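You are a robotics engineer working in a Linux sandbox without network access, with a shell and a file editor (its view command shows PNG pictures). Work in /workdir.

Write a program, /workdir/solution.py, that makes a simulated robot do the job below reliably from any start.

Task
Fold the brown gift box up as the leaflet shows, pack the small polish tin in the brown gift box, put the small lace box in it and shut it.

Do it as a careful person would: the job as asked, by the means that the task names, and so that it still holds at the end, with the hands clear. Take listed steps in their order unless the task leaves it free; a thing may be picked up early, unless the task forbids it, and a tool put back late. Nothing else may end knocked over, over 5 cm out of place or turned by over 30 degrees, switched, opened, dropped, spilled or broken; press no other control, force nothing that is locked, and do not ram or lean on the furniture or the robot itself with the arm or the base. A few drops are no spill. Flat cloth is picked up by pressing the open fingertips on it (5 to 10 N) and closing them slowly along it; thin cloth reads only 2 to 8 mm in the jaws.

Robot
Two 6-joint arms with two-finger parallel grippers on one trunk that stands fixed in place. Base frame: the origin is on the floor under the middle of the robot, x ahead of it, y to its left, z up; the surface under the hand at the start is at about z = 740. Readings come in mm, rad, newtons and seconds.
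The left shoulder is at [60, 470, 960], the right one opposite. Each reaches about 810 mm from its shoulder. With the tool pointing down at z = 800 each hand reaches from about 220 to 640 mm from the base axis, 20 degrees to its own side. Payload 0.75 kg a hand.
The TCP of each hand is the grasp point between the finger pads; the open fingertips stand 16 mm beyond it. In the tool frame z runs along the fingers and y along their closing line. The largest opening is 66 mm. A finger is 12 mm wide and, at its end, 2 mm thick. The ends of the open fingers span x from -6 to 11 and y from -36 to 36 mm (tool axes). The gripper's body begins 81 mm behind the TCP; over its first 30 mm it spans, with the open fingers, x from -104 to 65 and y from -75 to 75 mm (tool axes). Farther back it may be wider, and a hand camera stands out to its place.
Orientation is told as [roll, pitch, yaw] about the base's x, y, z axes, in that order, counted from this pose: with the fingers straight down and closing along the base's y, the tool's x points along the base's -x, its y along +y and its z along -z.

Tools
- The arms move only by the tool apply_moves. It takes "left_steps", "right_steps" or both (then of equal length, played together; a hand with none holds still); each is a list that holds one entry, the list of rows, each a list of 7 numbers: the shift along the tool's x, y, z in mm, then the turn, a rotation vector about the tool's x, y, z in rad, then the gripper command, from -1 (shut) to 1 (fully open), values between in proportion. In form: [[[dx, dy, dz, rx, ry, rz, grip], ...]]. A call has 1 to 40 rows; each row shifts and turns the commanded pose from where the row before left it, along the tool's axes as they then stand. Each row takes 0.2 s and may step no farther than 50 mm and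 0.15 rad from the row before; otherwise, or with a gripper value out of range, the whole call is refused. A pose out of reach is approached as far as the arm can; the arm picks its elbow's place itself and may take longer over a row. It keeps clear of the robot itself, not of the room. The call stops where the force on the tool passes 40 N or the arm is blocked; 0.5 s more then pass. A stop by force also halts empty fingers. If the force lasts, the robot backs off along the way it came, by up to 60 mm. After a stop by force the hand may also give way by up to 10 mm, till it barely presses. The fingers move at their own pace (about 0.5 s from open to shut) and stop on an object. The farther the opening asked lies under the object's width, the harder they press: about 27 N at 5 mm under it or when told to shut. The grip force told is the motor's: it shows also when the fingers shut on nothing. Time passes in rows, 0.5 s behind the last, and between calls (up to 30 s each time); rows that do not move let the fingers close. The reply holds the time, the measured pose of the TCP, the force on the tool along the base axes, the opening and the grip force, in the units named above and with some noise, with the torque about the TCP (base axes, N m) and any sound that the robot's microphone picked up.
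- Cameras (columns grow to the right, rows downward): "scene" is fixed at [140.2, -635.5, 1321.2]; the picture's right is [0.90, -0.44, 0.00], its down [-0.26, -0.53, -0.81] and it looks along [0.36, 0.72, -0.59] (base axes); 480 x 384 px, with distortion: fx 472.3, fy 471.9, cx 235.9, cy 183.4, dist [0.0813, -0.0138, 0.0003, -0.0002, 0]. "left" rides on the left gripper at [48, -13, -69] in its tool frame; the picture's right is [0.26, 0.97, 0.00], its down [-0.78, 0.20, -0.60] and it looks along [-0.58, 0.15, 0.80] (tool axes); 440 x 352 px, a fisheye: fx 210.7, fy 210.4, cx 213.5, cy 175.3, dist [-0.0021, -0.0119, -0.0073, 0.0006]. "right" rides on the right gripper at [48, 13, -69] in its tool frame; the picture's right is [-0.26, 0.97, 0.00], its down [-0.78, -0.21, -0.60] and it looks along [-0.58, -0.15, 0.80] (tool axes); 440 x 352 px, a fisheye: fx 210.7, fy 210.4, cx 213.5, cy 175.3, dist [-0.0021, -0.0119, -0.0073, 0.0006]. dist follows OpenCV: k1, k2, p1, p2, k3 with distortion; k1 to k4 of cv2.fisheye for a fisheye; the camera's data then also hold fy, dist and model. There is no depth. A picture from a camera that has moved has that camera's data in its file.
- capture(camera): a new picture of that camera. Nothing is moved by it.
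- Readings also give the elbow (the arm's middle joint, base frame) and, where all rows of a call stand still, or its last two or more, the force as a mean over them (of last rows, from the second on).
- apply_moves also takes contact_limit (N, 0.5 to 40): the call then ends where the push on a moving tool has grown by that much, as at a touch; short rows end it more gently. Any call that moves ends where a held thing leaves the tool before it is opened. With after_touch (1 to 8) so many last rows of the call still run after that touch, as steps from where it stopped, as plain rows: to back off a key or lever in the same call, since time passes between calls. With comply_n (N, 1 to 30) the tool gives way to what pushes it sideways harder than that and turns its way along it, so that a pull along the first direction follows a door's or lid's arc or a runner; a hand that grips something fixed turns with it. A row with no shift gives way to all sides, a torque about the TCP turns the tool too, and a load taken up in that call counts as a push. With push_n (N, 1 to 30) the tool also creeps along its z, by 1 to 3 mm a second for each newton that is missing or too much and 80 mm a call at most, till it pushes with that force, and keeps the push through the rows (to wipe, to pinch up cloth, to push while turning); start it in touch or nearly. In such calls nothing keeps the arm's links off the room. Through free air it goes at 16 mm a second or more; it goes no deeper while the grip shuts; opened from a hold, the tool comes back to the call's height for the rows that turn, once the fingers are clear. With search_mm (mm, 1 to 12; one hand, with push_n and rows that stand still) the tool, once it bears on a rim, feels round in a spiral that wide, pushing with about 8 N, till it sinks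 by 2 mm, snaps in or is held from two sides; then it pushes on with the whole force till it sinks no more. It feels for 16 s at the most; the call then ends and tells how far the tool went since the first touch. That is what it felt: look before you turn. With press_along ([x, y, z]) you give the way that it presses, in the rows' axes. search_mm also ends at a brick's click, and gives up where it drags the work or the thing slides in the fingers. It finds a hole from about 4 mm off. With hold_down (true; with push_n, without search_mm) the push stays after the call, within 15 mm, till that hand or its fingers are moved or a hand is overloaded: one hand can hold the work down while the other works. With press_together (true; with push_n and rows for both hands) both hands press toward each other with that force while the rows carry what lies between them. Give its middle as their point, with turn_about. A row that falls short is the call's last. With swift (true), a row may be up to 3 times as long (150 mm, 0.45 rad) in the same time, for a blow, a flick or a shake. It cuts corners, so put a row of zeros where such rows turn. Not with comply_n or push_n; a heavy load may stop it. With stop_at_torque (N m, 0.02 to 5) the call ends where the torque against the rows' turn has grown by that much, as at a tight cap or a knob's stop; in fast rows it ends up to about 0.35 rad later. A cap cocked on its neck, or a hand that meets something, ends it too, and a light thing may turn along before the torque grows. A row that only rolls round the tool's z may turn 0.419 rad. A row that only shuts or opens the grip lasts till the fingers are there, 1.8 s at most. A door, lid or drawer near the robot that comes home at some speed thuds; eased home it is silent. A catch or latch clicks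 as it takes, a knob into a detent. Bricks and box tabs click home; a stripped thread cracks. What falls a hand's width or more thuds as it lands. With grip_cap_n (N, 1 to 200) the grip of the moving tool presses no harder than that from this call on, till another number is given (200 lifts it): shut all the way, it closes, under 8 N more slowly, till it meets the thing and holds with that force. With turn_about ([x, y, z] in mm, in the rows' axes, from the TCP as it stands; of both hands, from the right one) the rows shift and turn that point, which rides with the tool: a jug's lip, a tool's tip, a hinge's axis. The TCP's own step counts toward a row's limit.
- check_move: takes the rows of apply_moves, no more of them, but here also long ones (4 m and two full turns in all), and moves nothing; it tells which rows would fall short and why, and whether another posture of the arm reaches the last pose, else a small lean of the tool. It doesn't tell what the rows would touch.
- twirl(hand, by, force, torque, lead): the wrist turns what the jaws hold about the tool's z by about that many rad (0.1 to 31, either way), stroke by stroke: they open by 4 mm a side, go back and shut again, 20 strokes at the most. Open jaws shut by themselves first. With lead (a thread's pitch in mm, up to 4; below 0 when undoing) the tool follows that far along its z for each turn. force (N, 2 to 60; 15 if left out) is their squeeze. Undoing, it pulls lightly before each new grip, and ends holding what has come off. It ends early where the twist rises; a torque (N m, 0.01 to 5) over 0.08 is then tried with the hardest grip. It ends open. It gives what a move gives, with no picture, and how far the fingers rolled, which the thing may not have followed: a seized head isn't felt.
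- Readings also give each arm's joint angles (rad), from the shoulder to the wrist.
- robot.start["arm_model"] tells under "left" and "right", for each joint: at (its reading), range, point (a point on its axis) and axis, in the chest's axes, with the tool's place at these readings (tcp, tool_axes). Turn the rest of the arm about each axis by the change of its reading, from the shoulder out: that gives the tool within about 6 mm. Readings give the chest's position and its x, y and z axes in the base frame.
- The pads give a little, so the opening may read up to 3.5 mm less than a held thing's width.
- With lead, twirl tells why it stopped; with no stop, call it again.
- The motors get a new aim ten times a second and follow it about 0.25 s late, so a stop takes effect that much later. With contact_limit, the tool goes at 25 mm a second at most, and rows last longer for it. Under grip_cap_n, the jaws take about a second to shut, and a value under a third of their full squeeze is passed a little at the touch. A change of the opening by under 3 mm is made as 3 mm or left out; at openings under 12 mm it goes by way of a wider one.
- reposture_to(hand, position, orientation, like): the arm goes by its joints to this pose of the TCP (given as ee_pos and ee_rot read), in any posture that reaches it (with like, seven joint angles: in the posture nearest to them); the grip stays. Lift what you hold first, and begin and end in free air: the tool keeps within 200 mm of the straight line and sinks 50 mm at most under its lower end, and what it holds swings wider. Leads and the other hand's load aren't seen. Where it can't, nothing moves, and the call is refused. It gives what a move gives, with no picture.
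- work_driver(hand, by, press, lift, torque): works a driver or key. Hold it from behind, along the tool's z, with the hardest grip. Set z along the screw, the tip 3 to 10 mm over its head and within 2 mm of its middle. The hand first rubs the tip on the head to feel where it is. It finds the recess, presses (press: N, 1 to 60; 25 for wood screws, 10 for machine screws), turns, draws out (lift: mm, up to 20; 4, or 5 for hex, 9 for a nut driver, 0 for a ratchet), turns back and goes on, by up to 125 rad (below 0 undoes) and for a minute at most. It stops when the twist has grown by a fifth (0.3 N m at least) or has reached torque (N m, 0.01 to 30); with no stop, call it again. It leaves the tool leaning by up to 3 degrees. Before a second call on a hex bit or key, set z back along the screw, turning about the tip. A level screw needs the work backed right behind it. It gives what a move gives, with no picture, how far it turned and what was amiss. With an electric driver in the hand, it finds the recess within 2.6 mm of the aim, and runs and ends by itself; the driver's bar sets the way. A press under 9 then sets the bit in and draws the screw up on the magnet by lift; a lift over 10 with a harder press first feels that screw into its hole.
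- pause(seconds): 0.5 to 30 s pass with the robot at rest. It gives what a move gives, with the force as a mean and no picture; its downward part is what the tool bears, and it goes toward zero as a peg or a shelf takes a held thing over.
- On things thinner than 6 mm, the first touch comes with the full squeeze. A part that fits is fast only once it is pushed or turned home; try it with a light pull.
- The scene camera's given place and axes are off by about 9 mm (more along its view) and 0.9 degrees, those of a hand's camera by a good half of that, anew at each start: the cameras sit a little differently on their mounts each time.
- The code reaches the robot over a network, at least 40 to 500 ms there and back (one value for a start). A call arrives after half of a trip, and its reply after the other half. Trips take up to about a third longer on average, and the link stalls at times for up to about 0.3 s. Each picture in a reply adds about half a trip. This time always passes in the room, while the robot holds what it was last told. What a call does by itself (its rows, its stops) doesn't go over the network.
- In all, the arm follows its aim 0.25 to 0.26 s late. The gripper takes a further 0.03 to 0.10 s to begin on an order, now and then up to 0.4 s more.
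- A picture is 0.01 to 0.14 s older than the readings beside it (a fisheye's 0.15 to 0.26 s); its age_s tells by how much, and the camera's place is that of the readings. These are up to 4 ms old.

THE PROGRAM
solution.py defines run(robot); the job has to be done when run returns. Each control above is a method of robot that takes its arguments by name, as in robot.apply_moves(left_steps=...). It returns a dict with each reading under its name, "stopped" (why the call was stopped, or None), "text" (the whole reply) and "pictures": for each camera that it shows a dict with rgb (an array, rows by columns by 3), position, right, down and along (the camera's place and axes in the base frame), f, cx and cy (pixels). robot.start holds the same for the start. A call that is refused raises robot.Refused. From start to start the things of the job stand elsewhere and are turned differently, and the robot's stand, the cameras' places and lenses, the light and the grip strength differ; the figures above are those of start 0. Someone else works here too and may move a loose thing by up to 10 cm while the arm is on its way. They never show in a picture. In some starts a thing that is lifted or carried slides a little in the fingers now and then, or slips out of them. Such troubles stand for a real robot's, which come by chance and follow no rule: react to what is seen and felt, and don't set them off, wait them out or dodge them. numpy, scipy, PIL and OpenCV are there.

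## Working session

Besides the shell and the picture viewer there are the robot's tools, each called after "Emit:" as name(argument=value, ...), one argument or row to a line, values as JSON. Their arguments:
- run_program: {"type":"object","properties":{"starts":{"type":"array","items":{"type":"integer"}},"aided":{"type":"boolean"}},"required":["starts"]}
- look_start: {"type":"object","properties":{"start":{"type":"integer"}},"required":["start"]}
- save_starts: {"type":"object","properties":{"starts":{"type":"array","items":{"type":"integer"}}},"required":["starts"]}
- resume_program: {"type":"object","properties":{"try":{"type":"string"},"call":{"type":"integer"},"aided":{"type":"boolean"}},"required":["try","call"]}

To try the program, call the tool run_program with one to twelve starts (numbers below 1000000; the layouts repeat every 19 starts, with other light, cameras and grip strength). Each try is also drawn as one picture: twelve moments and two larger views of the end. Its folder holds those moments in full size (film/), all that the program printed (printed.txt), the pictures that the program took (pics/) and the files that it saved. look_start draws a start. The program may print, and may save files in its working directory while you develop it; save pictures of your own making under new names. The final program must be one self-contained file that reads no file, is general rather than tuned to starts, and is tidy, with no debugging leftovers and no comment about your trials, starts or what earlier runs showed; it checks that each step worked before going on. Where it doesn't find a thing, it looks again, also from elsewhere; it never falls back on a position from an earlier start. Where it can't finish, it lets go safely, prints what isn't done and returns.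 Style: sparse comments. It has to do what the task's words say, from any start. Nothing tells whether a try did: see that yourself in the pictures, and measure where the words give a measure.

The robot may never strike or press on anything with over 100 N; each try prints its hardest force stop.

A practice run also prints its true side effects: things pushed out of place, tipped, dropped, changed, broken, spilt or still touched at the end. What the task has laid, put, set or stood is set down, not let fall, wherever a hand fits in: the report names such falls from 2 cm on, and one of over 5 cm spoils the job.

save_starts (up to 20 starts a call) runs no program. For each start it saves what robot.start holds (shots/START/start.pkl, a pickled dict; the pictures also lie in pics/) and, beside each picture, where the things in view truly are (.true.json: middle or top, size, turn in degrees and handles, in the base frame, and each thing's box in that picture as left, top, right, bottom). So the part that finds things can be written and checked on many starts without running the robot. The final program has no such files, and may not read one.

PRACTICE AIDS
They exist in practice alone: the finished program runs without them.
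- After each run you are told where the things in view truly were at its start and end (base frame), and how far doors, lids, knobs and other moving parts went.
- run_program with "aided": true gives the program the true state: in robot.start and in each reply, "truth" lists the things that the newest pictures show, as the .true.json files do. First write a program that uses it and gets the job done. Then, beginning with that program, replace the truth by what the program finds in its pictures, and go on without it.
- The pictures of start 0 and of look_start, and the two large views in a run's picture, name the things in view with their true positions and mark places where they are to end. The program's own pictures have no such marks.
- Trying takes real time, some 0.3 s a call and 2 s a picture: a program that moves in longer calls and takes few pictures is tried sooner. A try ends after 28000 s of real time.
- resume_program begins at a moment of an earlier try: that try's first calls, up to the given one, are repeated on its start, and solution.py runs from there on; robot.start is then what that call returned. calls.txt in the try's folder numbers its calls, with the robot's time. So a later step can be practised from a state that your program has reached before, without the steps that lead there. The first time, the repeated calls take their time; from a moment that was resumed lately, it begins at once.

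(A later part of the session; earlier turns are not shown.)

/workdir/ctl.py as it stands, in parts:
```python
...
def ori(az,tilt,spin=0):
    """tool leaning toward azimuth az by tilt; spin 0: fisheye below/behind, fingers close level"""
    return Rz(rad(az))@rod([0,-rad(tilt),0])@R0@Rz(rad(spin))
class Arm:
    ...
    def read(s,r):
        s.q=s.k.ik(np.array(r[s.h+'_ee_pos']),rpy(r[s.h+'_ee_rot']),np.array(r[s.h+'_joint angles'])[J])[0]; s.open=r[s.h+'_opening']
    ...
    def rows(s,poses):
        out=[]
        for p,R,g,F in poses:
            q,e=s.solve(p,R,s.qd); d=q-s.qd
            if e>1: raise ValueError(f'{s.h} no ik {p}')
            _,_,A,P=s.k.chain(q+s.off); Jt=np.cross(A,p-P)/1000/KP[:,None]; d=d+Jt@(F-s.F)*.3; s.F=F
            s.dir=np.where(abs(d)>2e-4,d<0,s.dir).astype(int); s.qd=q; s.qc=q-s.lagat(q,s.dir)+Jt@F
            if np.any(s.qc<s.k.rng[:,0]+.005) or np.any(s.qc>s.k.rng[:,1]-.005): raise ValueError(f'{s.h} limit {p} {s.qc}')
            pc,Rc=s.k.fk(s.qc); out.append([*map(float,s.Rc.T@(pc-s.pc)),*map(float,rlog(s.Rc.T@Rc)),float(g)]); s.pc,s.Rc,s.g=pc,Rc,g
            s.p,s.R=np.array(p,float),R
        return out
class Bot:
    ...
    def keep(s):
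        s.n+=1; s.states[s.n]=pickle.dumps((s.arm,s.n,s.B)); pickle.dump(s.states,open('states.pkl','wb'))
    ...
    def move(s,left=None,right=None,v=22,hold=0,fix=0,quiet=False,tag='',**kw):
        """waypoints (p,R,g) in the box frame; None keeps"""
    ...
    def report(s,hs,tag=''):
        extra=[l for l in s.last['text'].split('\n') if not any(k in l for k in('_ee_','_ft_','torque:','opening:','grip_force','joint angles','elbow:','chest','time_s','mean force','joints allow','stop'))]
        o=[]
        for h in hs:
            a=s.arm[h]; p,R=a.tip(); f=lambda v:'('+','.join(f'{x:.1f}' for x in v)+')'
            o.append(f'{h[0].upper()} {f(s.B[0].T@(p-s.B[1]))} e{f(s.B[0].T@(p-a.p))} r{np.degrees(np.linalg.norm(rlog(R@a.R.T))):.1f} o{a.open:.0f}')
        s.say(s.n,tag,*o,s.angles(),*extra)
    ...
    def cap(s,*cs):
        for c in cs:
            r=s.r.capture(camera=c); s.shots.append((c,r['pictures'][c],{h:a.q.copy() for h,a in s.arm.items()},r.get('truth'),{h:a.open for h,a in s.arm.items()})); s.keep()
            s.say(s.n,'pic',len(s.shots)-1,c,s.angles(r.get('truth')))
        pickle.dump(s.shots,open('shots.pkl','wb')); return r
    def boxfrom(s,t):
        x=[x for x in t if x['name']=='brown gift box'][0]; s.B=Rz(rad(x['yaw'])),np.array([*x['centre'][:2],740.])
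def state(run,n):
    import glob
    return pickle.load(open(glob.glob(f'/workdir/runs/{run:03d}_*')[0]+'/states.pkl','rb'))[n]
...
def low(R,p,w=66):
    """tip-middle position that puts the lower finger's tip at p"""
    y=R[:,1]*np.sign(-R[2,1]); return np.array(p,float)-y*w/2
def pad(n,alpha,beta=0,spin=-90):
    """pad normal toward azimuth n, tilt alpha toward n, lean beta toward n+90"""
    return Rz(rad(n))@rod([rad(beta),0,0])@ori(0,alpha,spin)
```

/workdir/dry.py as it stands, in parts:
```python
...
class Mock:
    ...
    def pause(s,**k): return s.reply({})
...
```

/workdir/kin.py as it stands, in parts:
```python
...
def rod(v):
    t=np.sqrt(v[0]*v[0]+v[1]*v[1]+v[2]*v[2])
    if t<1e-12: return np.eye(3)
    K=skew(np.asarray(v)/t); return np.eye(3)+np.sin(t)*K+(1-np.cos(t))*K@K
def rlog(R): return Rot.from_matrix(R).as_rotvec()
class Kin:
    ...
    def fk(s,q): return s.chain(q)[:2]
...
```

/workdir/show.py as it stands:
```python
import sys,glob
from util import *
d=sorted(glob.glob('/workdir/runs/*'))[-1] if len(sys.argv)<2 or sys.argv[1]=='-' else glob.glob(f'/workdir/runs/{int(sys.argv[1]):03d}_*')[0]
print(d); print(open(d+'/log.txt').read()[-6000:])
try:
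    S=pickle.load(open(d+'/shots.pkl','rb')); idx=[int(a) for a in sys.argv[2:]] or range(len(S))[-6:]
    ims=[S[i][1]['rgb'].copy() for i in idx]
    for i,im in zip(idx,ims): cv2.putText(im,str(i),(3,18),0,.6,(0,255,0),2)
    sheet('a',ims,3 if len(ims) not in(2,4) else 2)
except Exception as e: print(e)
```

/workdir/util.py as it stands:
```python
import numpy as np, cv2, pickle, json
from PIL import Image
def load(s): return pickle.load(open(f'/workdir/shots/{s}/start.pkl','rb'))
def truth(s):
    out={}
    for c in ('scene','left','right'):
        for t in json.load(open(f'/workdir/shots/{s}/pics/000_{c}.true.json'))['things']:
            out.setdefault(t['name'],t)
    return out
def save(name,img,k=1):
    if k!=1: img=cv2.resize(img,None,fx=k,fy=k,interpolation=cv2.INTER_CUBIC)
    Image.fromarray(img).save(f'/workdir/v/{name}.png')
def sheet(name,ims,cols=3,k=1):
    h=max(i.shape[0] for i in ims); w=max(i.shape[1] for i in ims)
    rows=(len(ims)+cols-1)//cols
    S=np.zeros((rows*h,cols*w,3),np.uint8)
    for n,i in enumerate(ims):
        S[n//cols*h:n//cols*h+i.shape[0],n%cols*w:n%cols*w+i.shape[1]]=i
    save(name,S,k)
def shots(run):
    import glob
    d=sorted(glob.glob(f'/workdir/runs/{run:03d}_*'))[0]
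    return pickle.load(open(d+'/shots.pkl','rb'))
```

```bash
cd /workdir && python3 show.py
```

```text
/workdir/runs/017_start0
22  L (76.0,-28.8,93.2) e(-0.5,-1.8,-1.7) r0.5 o66 R (-0.2,168.8,44.5) e(-0.2,-1.2,-0.5) r0.2 o0 box [390.0, 37.0, 742.0] 175.0 0 lid=15 lf=1
23  R (1.5,171.8,2.3) e(1.5,1.8,-3.7) r0.8 o0 box [390.0, 35.0, 760.0] 175.0 8 bw=-2 lid=10 lf=1
24  R (-48.7,169.5,2.5) e(6.3,-0.5,-3.5) r1.2 o0 box [395.0, 35.0, 757.0] 176.0 7 bw=-2 lid=9 lf=1
25 pic 0 left box [395.0, 35.0, 757.0] 176.0 7 bw=-2 lid=9 lf=1
27  L (118.9,-28.1,60.7) e(-0.5,-1.1,42.7) r0.4 o66 box [395.0, 35.0, 757.0] 176.0 7 bw=-2 lid=9 lf=1 left hand out of reach, approached as far as the arm can: row 1 (row 1: the arm would meet the robot's body; short by 37.0 mm and 0.052 rad)
```

View /workdir/v/a.png

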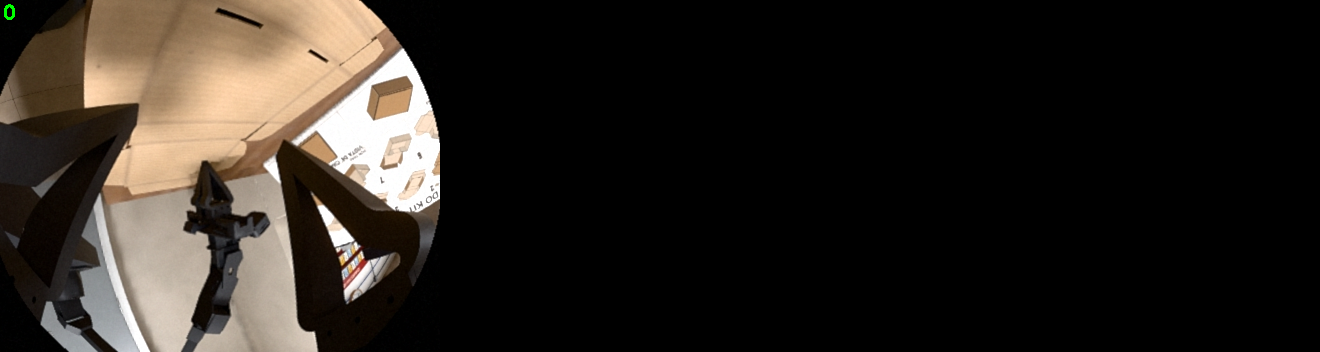

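```bash
cd /workdir; python3 -c "
from util import *
for s in range(19):
    T=[]
    for c in ('scene','left','right'): T+=json.load(open(f'shots/{s}/pics/000_{c}.true.json'))['things']
    d={}
    for t in T:
        if 'centre' in t and 'yaw' in t: d.setdefault(t['name'],set()).add((int(t['centre'][0]),int(t['centre'][1]),int(t['yaw'])))
    print(s,' '.join(k.split()[-1][:4]+str(sorted(v)[0]).replace(' ','') for k,v in sorted(d.items()) if any(w in k for w in('gift','tin','lace','leaf','foot','sheet','instr'))), load(s)['pictures']['scene']['position'])
print(d.keys())
sheet('a',[load(s)['pictures']['scene']['rgb'] for s in (1,2,3,4,5,8,9,12,16)],3)
"
```

```text
0 box(395,29,175) rest(403,540,0) box(538,285,-131) tin(316,283,-86) [ 140.2 -635.5 1321.2]
1 box(440,-14,-165) rest(453,490,0) box(590,243,-89) tin(387,274,-74) [-151.1 -964.7 2034.5]
2 box(456,42,150) rest(403,540,0) box(524,301,-67) tin(344,313,-52) [-3.0000e-01 -6.0190e+02  1.6873e+03]
3 box(388,60,-166) box(485,304,-83) tin(363,293,-92) [  72.5 -684.3 1736.9]
4 box(420,23,-155) rest(403,540,0) box(484,240,-116) tin(380,321,-64) [-179.2 1220.2 1786.2]
5 box(435,24,-176) box(554,217,-96) tin(440,277,-92) [ 277.9 1004.1 1544.2]
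6 box(440,1,143) box(555,215,-98) tin(395,284,-99) [  10.9 -793.3 1665.7]
7 box(437,40,-157) box(566,232,-99) tin(378,273,-73) [ 234.7 -599.7 1380.3]
8 box(418,-239,143) leaf(550,-515,-138) box(620,-72,-119) tin(519,4,-115) [ 767.6  822.9 1501.4]
9 box(385,43,-169) box(488,260,-112) tin(360,317,-43) [-128.8 -698.6 2188.6]
10 box(430,29,-166) box(478,315,-120) tin(361,319,-104) [-916.6 1982.5 2241.5]
11 box(445,28,153) rest(453,490,0) box(537,282,-76) tin(405,280,-75) [ 144.9 -511.9 1473. ]
12 box(385,47,-164) rest(403,540,0) box(499,287,-61) tin(379,316,-85) [ 232.7 -591.9 1381.8]
13 box(486,26,-179) rest(403,540,0) box(501,317,-102) tin(333,327,-91) [-245.6  805.8 2168.2]
14 box(400,22,156) box(524,310,-80) tin(379,288,-45) [ 263.  -438.  1586.5]
15 box(468,44,164) rest(403,540,0) box(497,310,-95) tin(379,289,-85) [ 125.  -503.6 1416.4]
16 box(446,-213,123) leaf(646,-382,-130) box(533,60,-125) tin(449,9,-134) [ 371.9  935.5 1497.5]
17 box(373,41,172) box(564,259,-104) tin(352,292,-102) [  79.  -587.2 1350.4]
18 box(473,57,-172) rest(403,540,0) box(448,306,-81) tin(339,291,-99) [ 188.9 -616.3 1376.5]
dict_keys(['brown gift box', 'small polish tin', 'small lace box', 'shoe cream jar', 'foot rest', 'thumb nut'])
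```

View /workdir/v/a.png

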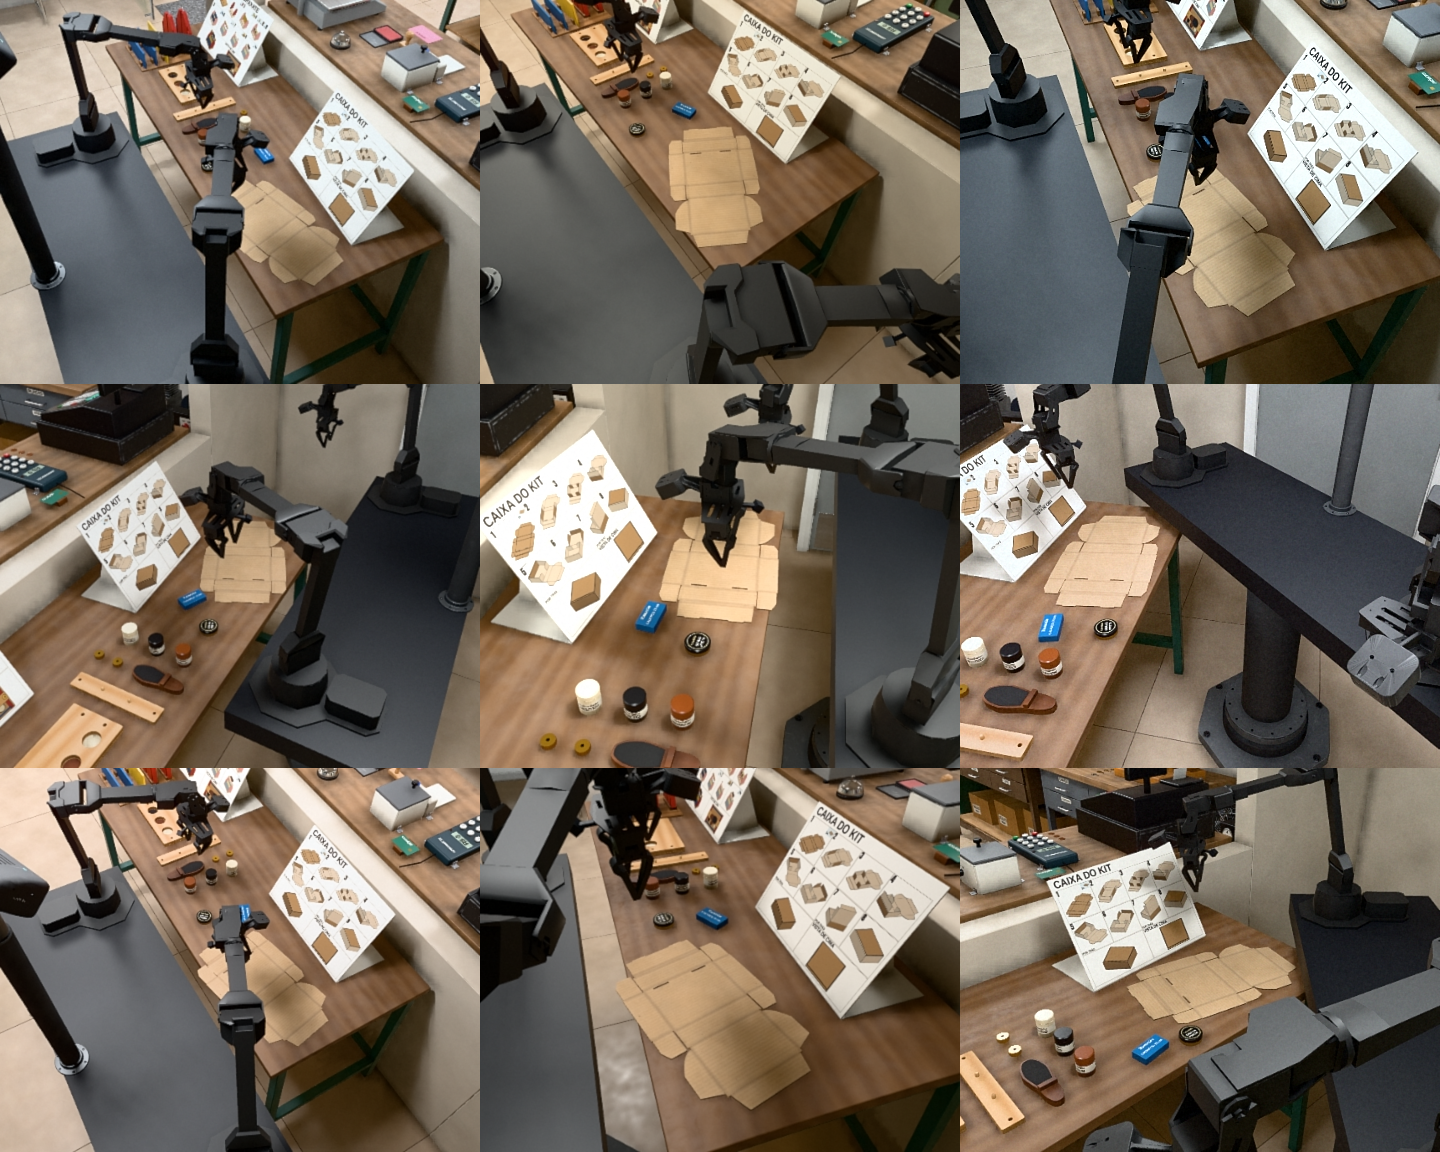

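```bash
cd /workdir; cat > solution.py <<'E'
import sys; sys.path.insert(0,'/workdir')
from ctl import *
def run(robot):
    b=Bot(robot,state(17,25)); R=pad(180,7,-30,90); f=lambda x,z,R=R:low(R,[x,-40,z])
    b.boxfrom(b.last['truth'])
    b.move(left=[(f(142,60),R),(f(142,1),)],v=12,fix=1); b.move(left=(f(130,1),),v=6)
    b.move(right=[([0,190,60],None,None,[0,0,0]),([-20,70,60],ori(-70,40,90)),([-20,45,20],)],v=15)
    b.move(right=[([-20,45,6],),(None,None,None,[0,0,-14])],v=6,hold=1); b.cap('left'); b.boxfrom(b.last['truth'])
    def arc(t):
        t=rad(t); c,s=np.cos(t),np.sin(t); d=rad(78)
        if t<d: return f(86.6+48*c-12*np.cos(d),max(2,48*s-12*np.sin(d)))
        return f(86.6+36*c+2*s,36*s-2*c)
    for top in(30,60,90,110,130):
        b.move(left=[(arc(t),None,None,[-3,0,0]) for t in range(30,top+1,10)],v=6,hold=1,tag=f'to {top}')
        if top==110:b.cap('left')
        b.move(left=[(arc(t),None,None,[0,0,0]) for t in range(top,19,-10)],v=8,hold=2,tag='back')
    b.cap('left','right')
E
python3 dry.py 0 r
```

```text
dry ok 43
```

Emit:
resume_program(
  try="017_start0",
  call=25,
  aided=true,
)

```text
start 0: the program ran to its end; ended at 98 s after 19 calls; force stops 0; side effects: care box is still touched; care box right side is still touched; picture: runs/018_start0/film.png
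truly, at the start (base frame, mm): brown gift box middle [395.0, 29.0, 741.0], turned 175.0 degrees; small polish tin middle [316.0, 283.0, 749.0], turned -86.0 degrees; brown gift box inside top [395.0, 28.0, 743.0], turned 175.0 degrees; small lace box middle [538.0, 285.0, 749.0], turned -131.0 degrees; shoe cream jar middle [378.0, 455.0, 766.0], turned -85.0 degrees; shoe cream jar middle [463.0, 455.0, 766.0], turned -100.0 degrees; brown gift box right back ear middle [277.0, -50.0, 741.0], turned to 0.0 degrees (shut 90.0, open 0.0); brown gift box right side middle [285.0, 40.0, 741.0], turned to 0.0 degrees (shut 90.0, open 0.0); shoe cream jar middle [548.0, 455.0, 766.0], turned -70.0 degrees; brown gift box back wall middle [387.0, -61.0, 741.0], turned to -0.0 degrees (shut 90.0, open 0.0); brown gift box right lid wing middle [279.0, -140.0, 741.0], turned to 0.0 degrees (shut 90.0, open 0.0); foot rest middle [403.0, 540.0, 753.0], turned 0.0 degrees; brown gift box lid middle [379.0, -146.0, 741.0], turned to -0.0 degrees (shut 90.0, open 0.0); brown gift box right front ear middle [293.0, 132.0, 741.0], turned to -0.0 degrees (shut 90.0, open 0.0); brown gift box inner wall middle [408.0, 174.0, 741.0], turned to -0.0 degrees (shut 90.0, open 0.0); thumb nut middle [528.0, 540.0, 747.0], turned 0.0 degrees
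truly, at the end (base frame, mm): brown gift box middle [396.0, 31.0, 741.0], turned 174.0 degrees; small polish tin middle [316.0, 283.0, 749.0], turned -86.0 degrees; brown gift box inside top [395.0, 30.0, 743.0], turned 174.0 degrees; small lace box middle [538.0, 285.0, 749.0], turned -131.0 degrees; brown gift box back wall middle [386.0, -59.0, 741.0], turned to 0.0 degrees (shut 90.0, open 0.0); brown gift box right front ear middle [295.0, 135.0, 742.0], turned to 0.1 degrees (shut 90.0, open 0.0); brown gift box right side middle [285.0, 43.0, 741.0], turned to -0.0 degrees (shut 90.0, open 0.0); brown gift box left back ear middle [496.0, -70.0, 742.0], turned to 0.0 degrees (shut 90.0, open 0.0); brown gift box left side middle [506.0, 20.0, 742.0], turned to 0.0 degrees (shut 90.0, open 0.0); brown gift box front wall middle [405.0, 122.0, 742.0], turned to 0.1 degrees (shut 90.0, open 0.0); brown gift box wall top middle [408.0, 149.0, 742.0], turned to 0.0 degrees (shut 90.0, open 0.0); brown gift box lid middle [377.0, -143.0, 753.0], turned to 10.8 degrees (shut 90.0, open 0.0); brown gift box right back ear middle [276.0, -47.0, 742.0], turned to 0.0 degrees (shut 90.0, open 0.0); brown gift box inner wall middle [411.0, 176.0, 742.0], turned to 0.0 degrees (shut 90.0, open 0.0); brown gift box left lid wing middle [476.0, -156.0, 754.0], turned to 0.1 degrees (shut 90.0, open 0.0); brown gift box left front ear middle [515.0, 112.0, 742.0], turned to 0.1 degrees (shut 90.0, open 0.0)
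truly, parts that move: brown gift box right back ear turns from 90 (shut) to 0 (open) degrees: 0 at the start, 0 to 0 on the way, 0 at the end; brown gift box right side turns from 90 (shut) to 0 (open) degrees: 0 at the start, 0 to 0 on the way, -0 at the end; brown gift box back wall turns from 90 (shut) to 0 (open) degrees: -0 at the start, -3.4 to -0 on the way, 0 at the end; brown gift box right lid wing turns from 90 (shut) to 0 (open) degrees: 0 at the start, 0 to 0 on the way, 0 at the end; brown gift box lid turns from 90 (shut) to 0 (open) degrees: -0 at the start, -0 to 15.3 on the way, 10.8 at the end; brown gift box right front ear turns from 90 (shut) to 0 (open) degrees: -0 at the start, -0 to 0.1 on the way, 0.1 at the end; brown gift box inner wall turns from 90 (shut) to 0 (open) degrees: -0 at the start, -0 to -0 on the way, 0 at the end; brown gift box left back ear turns from 90 (shut) to 0 (open) degrees: 0 at the start, 0 to 0 on the way, 0 at the end
```

```bash
cd /workdir && python3 show.py
```

```text
/workdir/runs/018_start0
27  L (106.0,-41.5,5.8) e(-3.2,0.5,1.3) r0.9 o65 box [395.0, 35.0, 745.0] 176.0 0 bw=-3 lid=4 lf=1
28  L (102.9,-38.1,5.8) e(5.7,3.9,1.3) r1.0 o66 box [396.0, 35.0, 745.0] 176.0 0 bw=-3 lid=4 lf=1
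29  R (-20.6,44.6,19.4) e(-0.6,-0.4,-0.6) r0.5 o0 box [396.0, 32.0, 742.0] 174.0 0 bw=-2 lid=10
30  R (-19.9,46.4,2.0) e(0.1,1.4,-4.0) r1.3 o0 box [395.0, 32.0, 741.0] 174.0 0 lid=11
31 pic 0 left box [395.0, 32.0, 741.0] 174.0 0 lid=11
32 to 30 L (88.2,-41.1,18.4) e(-4.8,0.9,2.6) r0.9 o66 box [396.0, 32.0, 741.0] 174.0 0 lid=11
33 back L (94.7,-42.3,8.4) e(-1.7,-0.3,0.3) r0.7 o66 box [396.0, 32.0, 741.0] 174.0 0 lid=11
34 to 60 L (67.5,-42.2,35.8) e(-7.8,-0.2,2.4) r1.4 o66 box [396.0, 32.0, 741.0] 174.0 0 lid=11
35 back L (95.8,-41.3,8.4) e(-0.7,0.7,0.2) r0.5 o66 box [396.0, 32.0, 741.0] 174.0 0 lid=11
36 to 90 L (48.4,-42.6,40.9) e(-7.5,-0.5,1.4) r1.3 o66 box [396.0, 32.0, 741.0] 174.0 0 lid=11
37 back L (95.7,-43.0,8.5) e(-0.8,-1.0,0.4) r0.4 o66 box [396.0, 32.0, 741.0] 174.0 0 lid=11
38 to 110 L (35.9,-42.8,39.8) e(-7.6,-0.8,1.8) r1.0 o66 box [396.0, 31.0, 741.0] 174.0 0 lid=11
39 pic 1 left box [396.0, 31.0, 741.0] 174.0 0 lid=11
40 back L (94.7,-42.0,8.5) e(-1.8,-0.0,0.3) r0.5 o66 box [396.0, 31.0, 741.0] 174.0 0 lid=11
41 to 130 L (24.1,-43.0,34.3) e(-8.1,-1.0,1.9) r1.2 o66 box [396.0, 31.0, 741.0] 174.0 0 lid=11
42 back L (95.1,-42.4,8.5) e(-1.4,-0.4,0.3) r0.5 o66 box [396.0, 31.0, 741.0] 174.0 0 lid=11
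43 pic 2 left box [396.0, 31.0, 741.0] 174.0 0 lid=11
44 pic 3 right box [396.0, 31.0, 741.0] 174.0 0 lid=11
```

```bash
cd /workdir && cat > solution.py <<'E'
import sys; sys.path.insert(0,'/workdir')
from ctl import *
def run(robot):
    b=Bot(robot,state(14,21)); R=pad(-90,35,0,90); f=lambda y,z,R=R:low(R,[0,y,z])
    b.boxfrom(b.last['truth'])
    b.move(right=[(f(295,90),R),(f(290,3),)],v=12,fix=1); b.move(right=(f(267,1),),v=6)
    b.move(left=[([0,90,50],None,None,[0,0,0]),([20,150,40],ori(100,46,0))],v=15)
    b.move(left=[([20,150,6],),(None,None,None,[0,0,-12])],v=6,hold=1); b.cap('right'); b.boxfrom(b.last['truth'])
    def arc(t):
        t=rad(t); c,s=np.cos(t),np.sin(t); d=rad(50)
        if t<d: return f(237.3+40*c-8*np.cos(d),max(1,40*s-8*np.sin(d)))
        return f(237.3+31*c+2*s,31*s-2*c)
    for top in(30,60,90,110,130):
        b.move(right=[(arc(t),None,None,[0,-3,0]) for t in range(30,top+1,10)],v=6,hold=1,tag=f'to {top}')
        if top==110:b.cap('right')
        b.move(right=[(arc(t),None,None,[0,0,0]) for t in range(top,9,-10)],v=8,hold=2,tag='back')
    b.cap('left','right')
    b.last=robot.pause(seconds=20); b.keep(); b.report([])
E
python3 dry.py 0 r
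```

```text
Traceback (most recent call last):
  File "/workdir/dry.py", line 27, in <module>
    runpy.run_path('/workdir/solution.py')['run'](m); print('dry ok',m.b.n)
    ~~~~~~~~~~~~~~~~~~~~~~~~~~~~~~~~~~~~~~~~~~~~~^^^
  File "/workdir/solution.py", line 7, in run
    b.move(left=[([0,90,50],None,None,[0,0,0]),([20,150,40],ori(100,46,0))],v=15)
    ~~~~~~^^^^^^^^^^^^^^^^^^^^^^^^^^^^^^^^^^^^^^^^^^^^^^^^^^^^^^^^^^^^^^^^^^^^^^^
  File "/workdir/ctl.py", line 69, in move
    s.send({h:s.arm[h].rows(dense[h]+dense[h][-1:]*hold) for h in paths},**kw)
    ~~~~~~^^^^^^^^^^^^^^^^^^^^^^^^^^^^^^^^^^^^^^^^^^^^^^^^^^^^^^^^^^^^^^^^^^^^
  File "/workdir/ctl.py", line 89, in send
    s.last=s.r.apply_moves(**{h+'_steps':[r[i:i+40]] for h,r in rows.items()},**kw)
           ~~~~~~~~~~~~~~~^^^^^^^^^^^^^^^^^^^^^^^^^^^^^^^^^^^^^^^^^^^^^^^^^^^^^^^^^
  File "/workdir/dry.py", line 19, in apply_moves
    assert np.linalg.norm(r[:3])<=50 and np.linalg.norm(r[3:6])<=.15 and abs(r[6])<=1,(h,r)
           ^^^^^^^^^^^^^^^^^^^^^^^^^^^^^^^^^^^^^^^^^^^^^^^^^^^^^^^^^^^^^^^^^^^^^^^^^^
AssertionError: ('left', [-35.334412462337404, 7.770977412350785, -37.23393339107626, -0.03765706697045941, -0.04522987737469596, 0.017690662282479407, -1.0])
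```

Emit:
resume_program(
  try="014_start0",
  call=21,
  aided=true,
)

```text
start 0: the program crashed; ended at 47 s after 4 calls; force stops 0; side effects: care box back is still touched; picture: runs/019_start0/film.png
truly, at the start (base frame, mm): brown gift box middle [395.0, 29.0, 741.0], turned 175.0 degrees; small polish tin middle [316.0, 283.0, 749.0], turned -86.0 degrees; brown gift box inside top [395.0, 28.0, 743.0], turned 175.0 degrees; small lace box middle [538.0, 285.0, 749.0], turned -131.0 degrees; shoe cream jar middle [378.0, 455.0, 766.0], turned -85.0 degrees; shoe cream jar middle [463.0, 455.0, 766.0], turned -100.0 degrees; brown gift box right back ear middle [277.0, -50.0, 741.0], turned to 0.0 degrees (shut 90.0, open 0.0); brown gift box right side middle [285.0, 40.0, 741.0], turned to 0.0 degrees (shut 90.0, open 0.0); shoe cream jar middle [548.0, 455.0, 766.0], turned -70.0 degrees; brown gift box back wall middle [387.0, -61.0, 741.0], turned to -0.0 degrees (shut 90.0, open 0.0); brown gift box right lid wing middle [279.0, -140.0, 741.0], turned to 0.0 degrees (shut 90.0, open 0.0); foot rest middle [403.0, 540.0, 753.0], turned 0.0 degrees; brown gift box lid middle [379.0, -146.0, 741.0], turned to -0.0 degrees (shut 90.0, open 0.0); brown gift box right front ear middle [293.0, 132.0, 741.0], turned to -0.0 degrees (shut 90.0, open 0.0); brown gift box inner wall middle [408.0, 174.0, 741.0], turned to -0.0 degrees (shut 90.0, open 0.0); thumb nut middle [528.0, 540.0, 747.0], turned 0.0 degrees
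truly, at the end (base frame, mm): brown gift box middle [393.0, 33.0, 741.0], turned 175.0 degrees; small polish tin middle [316.0, 283.0, 749.0], turned -86.0 degrees; small lace box middle [538.0, 285.0, 749.0], turned -131.0 degrees; brown gift box lid flap middle [372.0, -219.0, 779.0], turned to 0.9 degrees (shut 90.0, open 0.0); brown gift box back wall middle [385.0, -58.0, 741.0], turned to -0.0 degrees (shut 90.0, open 0.0); brown gift box lid middle [378.0, -141.0, 758.0], turned to 15.2 degrees (shut 90.0, open 0.0); brown gift box right back ear middle [275.0, -48.0, 742.0], turned to 0.0 degrees (shut 90.0, open 0.0); brown gift box left back ear middle [495.0, -66.0, 742.0], turned to 0.0 degrees (shut 90.0, open 0.0); brown gift box left lid wing middle [477.0, -152.0, 758.0], turned to 0.0 degrees (shut 90.0, open 0.0); brown gift box right lid wing middle [278.0, -135.0, 758.0], turned to 0.0 degrees (shut 90.0, open 0.0); brown gift box right side middle [282.0, 42.0, 742.0], turned to 0.0 degrees (shut 90.0, open 0.0); brown gift box left side middle [503.0, 24.0, 742.0], turned to 0.0 degrees (shut 90.0, open 0.0); brown gift box front wall middle [400.0, 123.0, 742.0], turned to -0.0 degrees (shut 90.0, open 0.0); brown gift box wall top middle [402.0, 151.0, 741.0], turned to -0.0 degrees (shut 90.0, open 0.0); brown gift box right front ear middle [290.0, 134.0, 742.0], turned to -0.0 degrees (shut 90.0, open 0.0); brown gift box left front ear middle [510.0, 116.0, 742.0], turned to -0.0 degrees (shut 90.0, open 0.0)
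truly, parts that move: brown gift box right back ear turns from 90 (shut) to 0 (open) degrees: 0 at the start, 0 to 0 on the way, 0 at the end; brown gift box right side turns from 90 (shut) to 0 (open) degrees: 0 at the start, 0 to 0 on the way, 0 at the end; brown gift box back wall turns from 90 (shut) to 0 (open) degrees: -0 at the start, -0 to -0 on the way, -0 at the end; brown gift box right lid wing turns from 90 (shut) to 0 (open) degrees: 0 at the start, 0 to 0 on the way, 0 at the end; brown gift box lid turns from 90 (shut) to 0 (open) degrees: -0 at the start, -0 to 15.2 on the way, 15.2 at the end; brown gift box right front ear turns from 90 (shut) to 0 (open) degrees: -0 at the start, -0 to -0 on the way, -0 at the end; brown gift box inner wall turns from 90 (shut) to 0 (open) degrees: -0 at the start, -0 to -0 on the way, 0 at the end; brown gift box left back ear turns from 90 (shut) to 0 (open) degrees: 0 at the start, 0 to 0 on the way, 0 at the end
Traceback (most recent call last):
  File "solution.py", line 7, in run
    b.move(left=[([0,90,50],None,None,[0,0,0]),([20,150,40],ori(100,46,0))],v=15)
    ~~~~~~^^^^^^^^^^^^^^^^^^^^^^^^^^^^^^^^^^^^^^^^^^^^^^^^^^^^^^^^^^^^^^^^^^^^^^^
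  File "/workdir/ctl.py", line 69, in move
    s.send({h:s.arm[h].rows(dense[h]+dense[h][-1:]*hold) for h in paths},**kw)
    ~~~~~~^^^^^^^^^^^^^^^^^^^^^^^^^^^^^^^^^^^^^^^^^^^^^^^^^^^^^^^^^^^^^^^^^^^^
  File "/workdir/ctl.py", line 89, in send
    s.last=s.r.apply_moves(**{h+'_steps':[r[i:i+40]] for h,r in rows.items()},**kw)
           ~~~~~~~~~~~~~~~^^^^^^^^^^^^^^^^^^^^^^^^^^^^^^^^^^^^^^^^^^^^^^^^^^^^^^^^^
Refused: row 1 steps farther than a row can; nothing moved
```

```bash
cd /workdir && python3 show.py
```

```text
/workdir/runs/019_start0
23  R (-0.2,262.7,20.9) e(-0.2,-0.2,-1.1) r0.1 o66 box [393.0, 33.0, 741.0] 175.0 0 lid=15 lf=1
24  R (-1.0,239.2,19.5) e(-1.0,-0.8,-0.4) r0.4 o66 box [393.0, 33.0, 741.0] 175.0 0 lid=15 lf=1

[Errno 2] No such file or directory: '/workdir/runs/019_start0/shots.pkl'
```

```bash
cd /workdir && python3 - <<'E'
s=open('ctl.py').read()
s=s.replace("pc,Rc=s.k.fk(s.qc); out.append(","pc,Rc=s.k.fk(s.qc); dp,dr=pc-s.pc,rlog(s.Rc.T@Rc); k=min(1,48/(np.linalg.norm(dp)+1e-9),.145/(np.linalg.norm(dr)+1e-9)); pc,Rc=s.pc+dp*k,s.Rc@rod(dr*k)\n            out.append(")
open('ctl.py','w').write(s)
E
python3 dry.py 0 r
```

```text
dry ok 40
```

Emit:
resume_program(
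  try="014_start0",
  call=21,
  aided=true,
)

```text
start 0: the program ran to its end; ended at 101 s after 20 calls; force stops 0; side effects: care box lid is still touched; picture: runs/020_start0/film.png
truly, at the start (base frame, mm): brown gift box middle [395.0, 29.0, 741.0], turned 175.0 degrees; small polish tin middle [316.0, 283.0, 749.0], turned -86.0 degrees; brown gift box inside top [395.0, 28.0, 743.0], turned 175.0 degrees; small lace box middle [538.0, 285.0, 749.0], turned -131.0 degrees; shoe cream jar middle [378.0, 455.0, 766.0], turned -85.0 degrees; shoe cream jar middle [463.0, 455.0, 766.0], turned -100.0 degrees; brown gift box right back ear middle [277.0, -50.0, 741.0], turned to 0.0 degrees (shut 90.0, open 0.0); brown gift box right side middle [285.0, 40.0, 741.0], turned to 0.0 degrees (shut 90.0, open 0.0); shoe cream jar middle [548.0, 455.0, 766.0], turned -70.0 degrees; brown gift box back wall middle [387.0, -61.0, 741.0], turned to -0.0 degrees (shut 90.0, open 0.0); brown gift box right lid wing middle [279.0, -140.0, 741.0], turned to 0.0 degrees (shut 90.0, open 0.0); foot rest middle [403.0, 540.0, 753.0], turned 0.0 degrees; brown gift box lid middle [379.0, -146.0, 741.0], turned to -0.0 degrees (shut 90.0, open 0.0); brown gift box right front ear middle [293.0, 132.0, 741.0], turned to -0.0 degrees (shut 90.0, open 0.0); brown gift box inner wall middle [408.0, 174.0, 741.0], turned to -0.0 degrees (shut 90.0, open 0.0); thumb nut middle [528.0, 540.0, 747.0], turned 0.0 degrees
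truly, at the end (base frame, mm): brown gift box middle [390.0, 37.0, 759.0], turned 175.0 degrees; brown gift box lid flap middle [368.0, -206.0, 760.0], turned to 67.5 degrees (shut 90.0, open 0.0); brown gift box lid middle [374.0, -137.0, 741.0], turned to 10.1 degrees (shut 90.0, open 0.0); brown gift box back wall middle [382.0, -53.0, 746.0], turned to -1.8 degrees (shut 90.0, open 0.0); brown gift box right lid wing middle [275.0, -131.0, 742.0], turned to 0.1 degrees (shut 90.0, open 0.0); brown gift box right back ear middle [272.0, -42.0, 746.0], turned to 0.0 degrees (shut 90.0, open 0.0); brown gift box left lid wing middle [474.0, -149.0, 742.0], turned to 0.1 degrees (shut 90.0, open 0.0); brown gift box left back ear middle [492.0, -62.0, 746.0], turned to 0.0 degrees (shut 90.0, open 0.0); brown gift box right side middle [280.0, 47.0, 759.0], turned to 0.0 degrees (shut 90.0, open 0.0); brown gift box left side middle [500.0, 27.0, 759.0], turned to 0.0 degrees (shut 90.0, open 0.0); brown gift box front wall middle [398.0, 126.0, 772.0], turned to -0.0 degrees (shut 90.0, open 0.0); brown gift box right front ear middle [288.0, 138.0, 773.0], turned to -0.0 degrees (shut 90.0, open 0.0); brown gift box wall top middle [400.0, 153.0, 776.0], turned to -0.0 degrees (shut 90.0, open 0.0); brown gift box left front ear middle [508.0, 118.0, 773.0], turned to -0.0 degrees (shut 90.0, open 0.0); brown gift box inner wall middle [403.0, 180.0, 780.0], turned to -0.0 degrees (shut 90.0, open 0.0); leaflet middle [719.0, -6.0, 873.0], turned -97.0 degrees
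truly, parts that move: brown gift box right back ear turns from 90 (shut) to 0 (open) degrees: 0 at the start, 0 to 0 on the way, 0 at the end; brown gift box right side turns from 90 (shut) to 0 (open) degrees: 0 at the start, 0 to 0 on the way, 0 at the end; brown gift box back wall turns from 90 (shut) to 0 (open) degrees: -0 at the start, -1.8 to -0 on the way, -1.8 at the end; brown gift box right lid wing turns from 90 (shut) to 0 (open) degrees: 0 at the start, 0 to 0.1 on the way, 0.1 at the end; brown gift box lid turns from 90 (shut) to 0 (open) degrees: -0 at the start, -0 to 15.3 on the way, 10.1 at the end; brown gift box right front ear turns from 90 (shut) to 0 (open) degrees: -0 at the start, -0 to -0 on the way, -0 at the end; brown gift box inner wall turns from 90 (shut) to 0 (open) degrees: -0 at the start, -0 to -0 on the way, -0 at the end; brown gift box left back ear turns from 90 (shut) to 0 (open) degrees: 0 at the start, 0 to 0 on the way, 0 at the end
```

```bash
cd /workdir && python3 show.py
```

```text
/workdir/runs/020_start0
23  R (-0.2,262.7,20.9) e(-0.2,-0.2,-1.1) r0.1 o66 box [393.0, 33.0, 741.0] 175.0 0 lid=15 lf=1
24  R (-2.3,240.1,19.5) e(-2.3,0.2,-0.4) r0.7 o66 box [393.0, 33.0, 741.0] 175.0 0 lid=15 lf=1
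25  L (21.4,148.1,36.2) e(1.4,-1.9,-3.8) r0.8 o0 box [391.0, 36.0, 742.0] 175.0 0 lid=15 lf=1
26  L (21.3,150.6,6.3) e(1.3,0.6,0.3) r0.6 o0 box [390.0, 37.0, 759.0] 175.0 8 bw=-2 lid=10 lf=12
27 pic 0 right box [390.0, 37.0, 759.0] 175.0 8 bw=-2 lid=10 lf=12
28 to 30 R (-1.2,240.3,31.1) e(-1.2,0.5,-1.7) r0.3 o66 box [390.0, 37.0, 759.0] 175.0 8 bw=-2 lid=10 lf=28
29 back R (-0.3,244.5,19.6) e(-0.3,0.0,-0.4) r0.4 o66 box [390.0, 37.0, 759.0] 175.0 8 bw=-2 lid=10 lf=11
30 to 60 R (-0.1,227.4,43.9) e(-0.1,-0.1,-0.9) r0.3 o66 box [390.0, 37.0, 759.0] 175.0 8 bw=-2 lid=10 lf=55
31 back R (-0.9,245.5,19.6) e(-0.9,1.0,-0.3) r0.6 o66 box [390.0, 37.0, 759.0] 175.0 8 bw=-2 lid=10 lf=25
32 to 90 R (-1.1,211.8,47.8) e(-1.1,-0.4,-2.2) r0.4 o66 box [390.0, 37.0, 759.0] 175.0 8 bw=-2 lid=10 lf=86
33 back R (-0.3,243.8,19.5) e(-0.3,-0.7,-0.5) r0.2 o66 box [390.0, 37.0, 759.0] 175.0 8 bw=-2 lid=10 lf=42
34 to 110 R (-0.5,199.8,49.0) e(-0.5,-1.7,0.3) r0.2 o66 box [390.0, 37.0, 759.0] 175.0 8 bw=-2 lid=10 lf=109
35 pic 1 right box [390.0, 37.0, 759.0] 175.0 8 bw=-2 lid=10 lf=109
36 back R (-0.7,245.1,19.5) e(-0.7,0.6,-0.5) r0.3 o66 box [390.0, 37.0, 759.0] 175.0 8 bw=-2 lid=10 lf=56
37 to 130 R (-1.6,189.0,44.0) e(-1.6,-2.9,0.1) r0.5 o66 box [390.0, 37.0, 759.0] 175.0 8 bw=-2 lid=10 lf=132
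38 back R (-0.7,245.8,19.6) e(-0.7,1.3,-0.3) r0.3 o66 box [390.0, 37.0, 759.0] 175.0 8 bw=-2 lid=10 lf=68
39 pic 2 left box [390.0, 37.0, 759.0] 175.0 8 bw=-2 lid=10 lf=68
40 pic 3 right box [390.0, 37.0, 759.0] 175.0 8 bw=-2 lid=10 lf=68
41  box [390.0, 37.0, 759.0] 175.0 8 bw=-2 lid=10 lf=68
```

```bash
cd /workdir; cat > solution.py <<'E'
import sys; sys.path.insert(0,'/workdir')
from ctl import *
def run(robot):
    b=Bot(robot,state(20,40)); R=pad(-90,35,0,90); f=lambda y,z,R=R:low(R,[0,y,z])
    def arc(t):
        t=rad(t); c,s=np.cos(t),np.sin(t); d=rad(50)
        if t<d: return f(237.3+40*c-8*np.cos(d),max(1,40*s-8*np.sin(d)))
        return f(237.3+31*c+2*s,31*s-2*c+1.4)
    for top,wait in((128,10),(128,30),(145,0),(160,0),(175,0),(175,20)):
        b.move(right=[(arc(t),None,None,[0,-2*np.sin(rad(t)),2*np.cos(rad(t))]) for t in np.linspace(50,top,10)],v=6,hold=1,tag=f'to {top}')
        if wait: b.last=robot.pause(seconds=wait); b.keep(); b.report([],f'wait {wait}')
        b.move(right=[(arc(t),None,None,[0,0,0]) for t in np.linspace(top,40,10)],v=8,hold=2,tag='back')
    b.cap('left','right')
    b.last=robot.pause(seconds=30); b.keep(); b.report([])
E
python3 dry.py 0 r
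```

```text
dry ok 58
```

Emit:
resume_program(
  try="020_start0",
  call=40,
  aided=true,
)

```text
start 0: the program ran to its end; ended at 220 s after 18 calls; force stops 0; side effects: care box lid is still touched; picture: runs/021_start0/film.png
truly, at the start (base frame, mm): brown gift box middle [395.0, 29.0, 741.0], turned 175.0 degrees; small polish tin middle [316.0, 283.0, 749.0], turned -86.0 degrees; brown gift box inside top [395.0, 28.0, 743.0], turned 175.0 degrees; small lace box middle [538.0, 285.0, 749.0], turned -131.0 degrees; shoe cream jar middle [378.0, 455.0, 766.0], turned -85.0 degrees; shoe cream jar middle [463.0, 455.0, 766.0], turned -100.0 degrees; brown gift box right back ear middle [277.0, -50.0, 741.0], turned to 0.0 degrees (shut 90.0, open 0.0); brown gift box right side middle [285.0, 40.0, 741.0], turned to 0.0 degrees (shut 90.0, open 0.0); shoe cream jar middle [548.0, 455.0, 766.0], turned -70.0 degrees; brown gift box back wall middle [387.0, -61.0, 741.0], turned to -0.0 degrees (shut 90.0, open 0.0); brown gift box right lid wing middle [279.0, -140.0, 741.0], turned to 0.0 degrees (shut 90.0, open 0.0); foot rest middle [403.0, 540.0, 753.0], turned 0.0 degrees; brown gift box lid middle [379.0, -146.0, 741.0], turned to -0.0 degrees (shut 90.0, open 0.0); brown gift box right front ear middle [293.0, 132.0, 741.0], turned to -0.0 degrees (shut 90.0, open 0.0); brown gift box inner wall middle [408.0, 174.0, 741.0], turned to -0.0 degrees (shut 90.0, open 0.0); thumb nut middle [528.0, 540.0, 747.0], turned 0.0 degrees
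truly, at the end (base frame, mm): brown gift box middle [390.0, 37.0, 759.0], turned 175.0 degrees; small polish tin middle [316.0, 283.0, 749.0], turned -86.0 degrees; brown gift box lid flap middle [370.0, -194.0, 761.0], turned to 103.6 degrees (shut 90.0, open 0.0); brown gift box lid middle [375.0, -137.0, 741.0], turned to 10.1 degrees (shut 90.0, open 0.0); brown gift box back wall middle [382.0, -52.0, 746.0], turned to -1.8 degrees (shut 90.0, open 0.0); brown gift box right lid wing middle [275.0, -131.0, 742.0], turned to 0.2 degrees (shut 90.0, open 0.0); brown gift box right back ear middle [272.0, -42.0, 746.0], turned to 0.0 degrees (shut 90.0, open 0.0); brown gift box left lid wing middle [474.0, -149.0, 742.0], turned to 0.1 degrees (shut 90.0, open 0.0); brown gift box left back ear middle [492.0, -62.0, 746.0], turned to 0.0 degrees (shut 90.0, open 0.0); brown gift box right side middle [280.0, 47.0, 759.0], turned to 0.0 degrees (shut 90.0, open 0.0); brown gift box left side middle [500.0, 27.0, 759.0], turned to 0.0 degrees (shut 90.0, open 0.0); brown gift box front wall middle [398.0, 127.0, 772.0], turned to -0.0 degrees (shut 90.0, open 0.0); brown gift box right front ear middle [288.0, 138.0, 773.0], turned to -0.0 degrees (shut 90.0, open 0.0); brown gift box wall top middle [400.0, 154.0, 776.0], turned to -0.0 degrees (shut 90.0, open 0.0); brown gift box left front ear middle [508.0, 118.0, 773.0], turned to -0.0 degrees (shut 90.0, open 0.0); brown gift box inner wall middle [403.0, 180.0, 780.0], turned to -0.0 degrees (shut 90.0, open 0.0)
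truly, parts that move: brown gift box right back ear turns from 90 (shut) to 0 (open) degrees: 0 at the start, 0 to 0 on the way, 0 at the end; brown gift box right side turns from 90 (shut) to 0 (open) degrees: 0 at the start, 0 to 0 on the way, 0 at the end; brown gift box back wall turns from 90 (shut) to 0 (open) degrees: -0 at the start, -1.8 to -0 on the way, -1.8 at the end; brown gift box right lid wing turns from 90 (shut) to 0 (open) degrees: 0 at the start, 0 to 0.2 on the way, 0.2 at the end; brown gift box lid turns from 90 (shut) to 0 (open) degrees: -0 at the start, -0 to 15.3 on the way, 10.1 at the end; brown gift box right front ear turns from 90 (shut) to 0 (open) degrees: -0 at the start, -0 to -0 on the way, -0 at the end; brown gift box inner wall turns from 90 (shut) to 0 (open) degrees: -0 at the start, -0 to -0 on the way, -0 at the end; brown gift box left back ear turns from 90 (shut) to 0 (open) degrees: 0 at the start, 0 to 0 on the way, 0 at the end
```

```bash
cd /workdir && python3 show.py | sed 's/box \[[^]]*\]//'
```

```text
/workdir/runs/021_start0
41 to 128 R (-0.7,192.4,45.5) e(-0.7,-0.3,-0.5) r0.2 o66  175.0 8 bw=-2 lid=10 lf=124
42 wait 10  175.0 8 bw=-2 lid=10 lf=126
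43 back R (-0.5,235.6,38.2) e(-0.5,-0.2,-0.3) r0.3 o66  175.0 8 bw=-2 lid=10 lf=72
44 to 128 R (-0.3,192.9,44.8) e(-0.3,0.1,-1.2) r0.3 o66  175.0 8 bw=-2 lid=10 lf=125
45 wait 30  175.0 8 bw=-2 lid=10 lf=129
46 back R (-0.1,235.3,37.4) e(-0.1,-0.4,-1.1) r0.3 o66  175.0 8 bw=-2 lid=10 lf=76
47 to 145 R (0.3,184.7,39.7) e(0.3,-1.4,-0.0) r0.2 o66  175.0 8 bw=-2 lid=10 lf=143
48 back R (-1.3,235.5,37.1) e(-1.3,-0.3,-1.4) r0.5 o66  175.0 8 bw=-2 lid=10 lf=79
49 to 160 R (-0.8,180.6,32.0) e(-0.8,-1.3,-0.8) r0.2 o66  175.0 8 bw=-2 lid=10 lf=160
50 back R (-0.5,235.9,36.2) e(-0.5,0.2,-2.3) r0.3 o66  175.0 8 bw=-2 lid=10 lf=86
51 to 175 R (0.0,179.7,25.6) e(0.0,0.1,0.5) r0.3 o66  175.0 8 bw=-2 lid=10 lf=172
52 back R (-1.4,237.0,37.7) e(-1.4,1.3,-0.8) r0.4 o66  175.0 8 bw=-2 lid=10 lf=94
53 to 175 R (0.1,179.0,26.1) e(0.1,-0.6,1.0) r0.1 o66  175.0 8 bw=-2 lid=10 lf=172
54 wait 20  175.0 8 bw=-2 lid=10 lf=172
55 back R (-0.7,236.7,38.2) e(-0.7,0.9,-0.3) r0.4 o66  175.0 8 bw=-2 lid=10 lf=104
56 pic 0 left  175.0 8 bw=-2 lid=10 lf=104
57 pic 1 right  175.0 8 bw=-2 lid=10 lf=104
58   175.0 8 bw=-2 lid=10 lf=104
```

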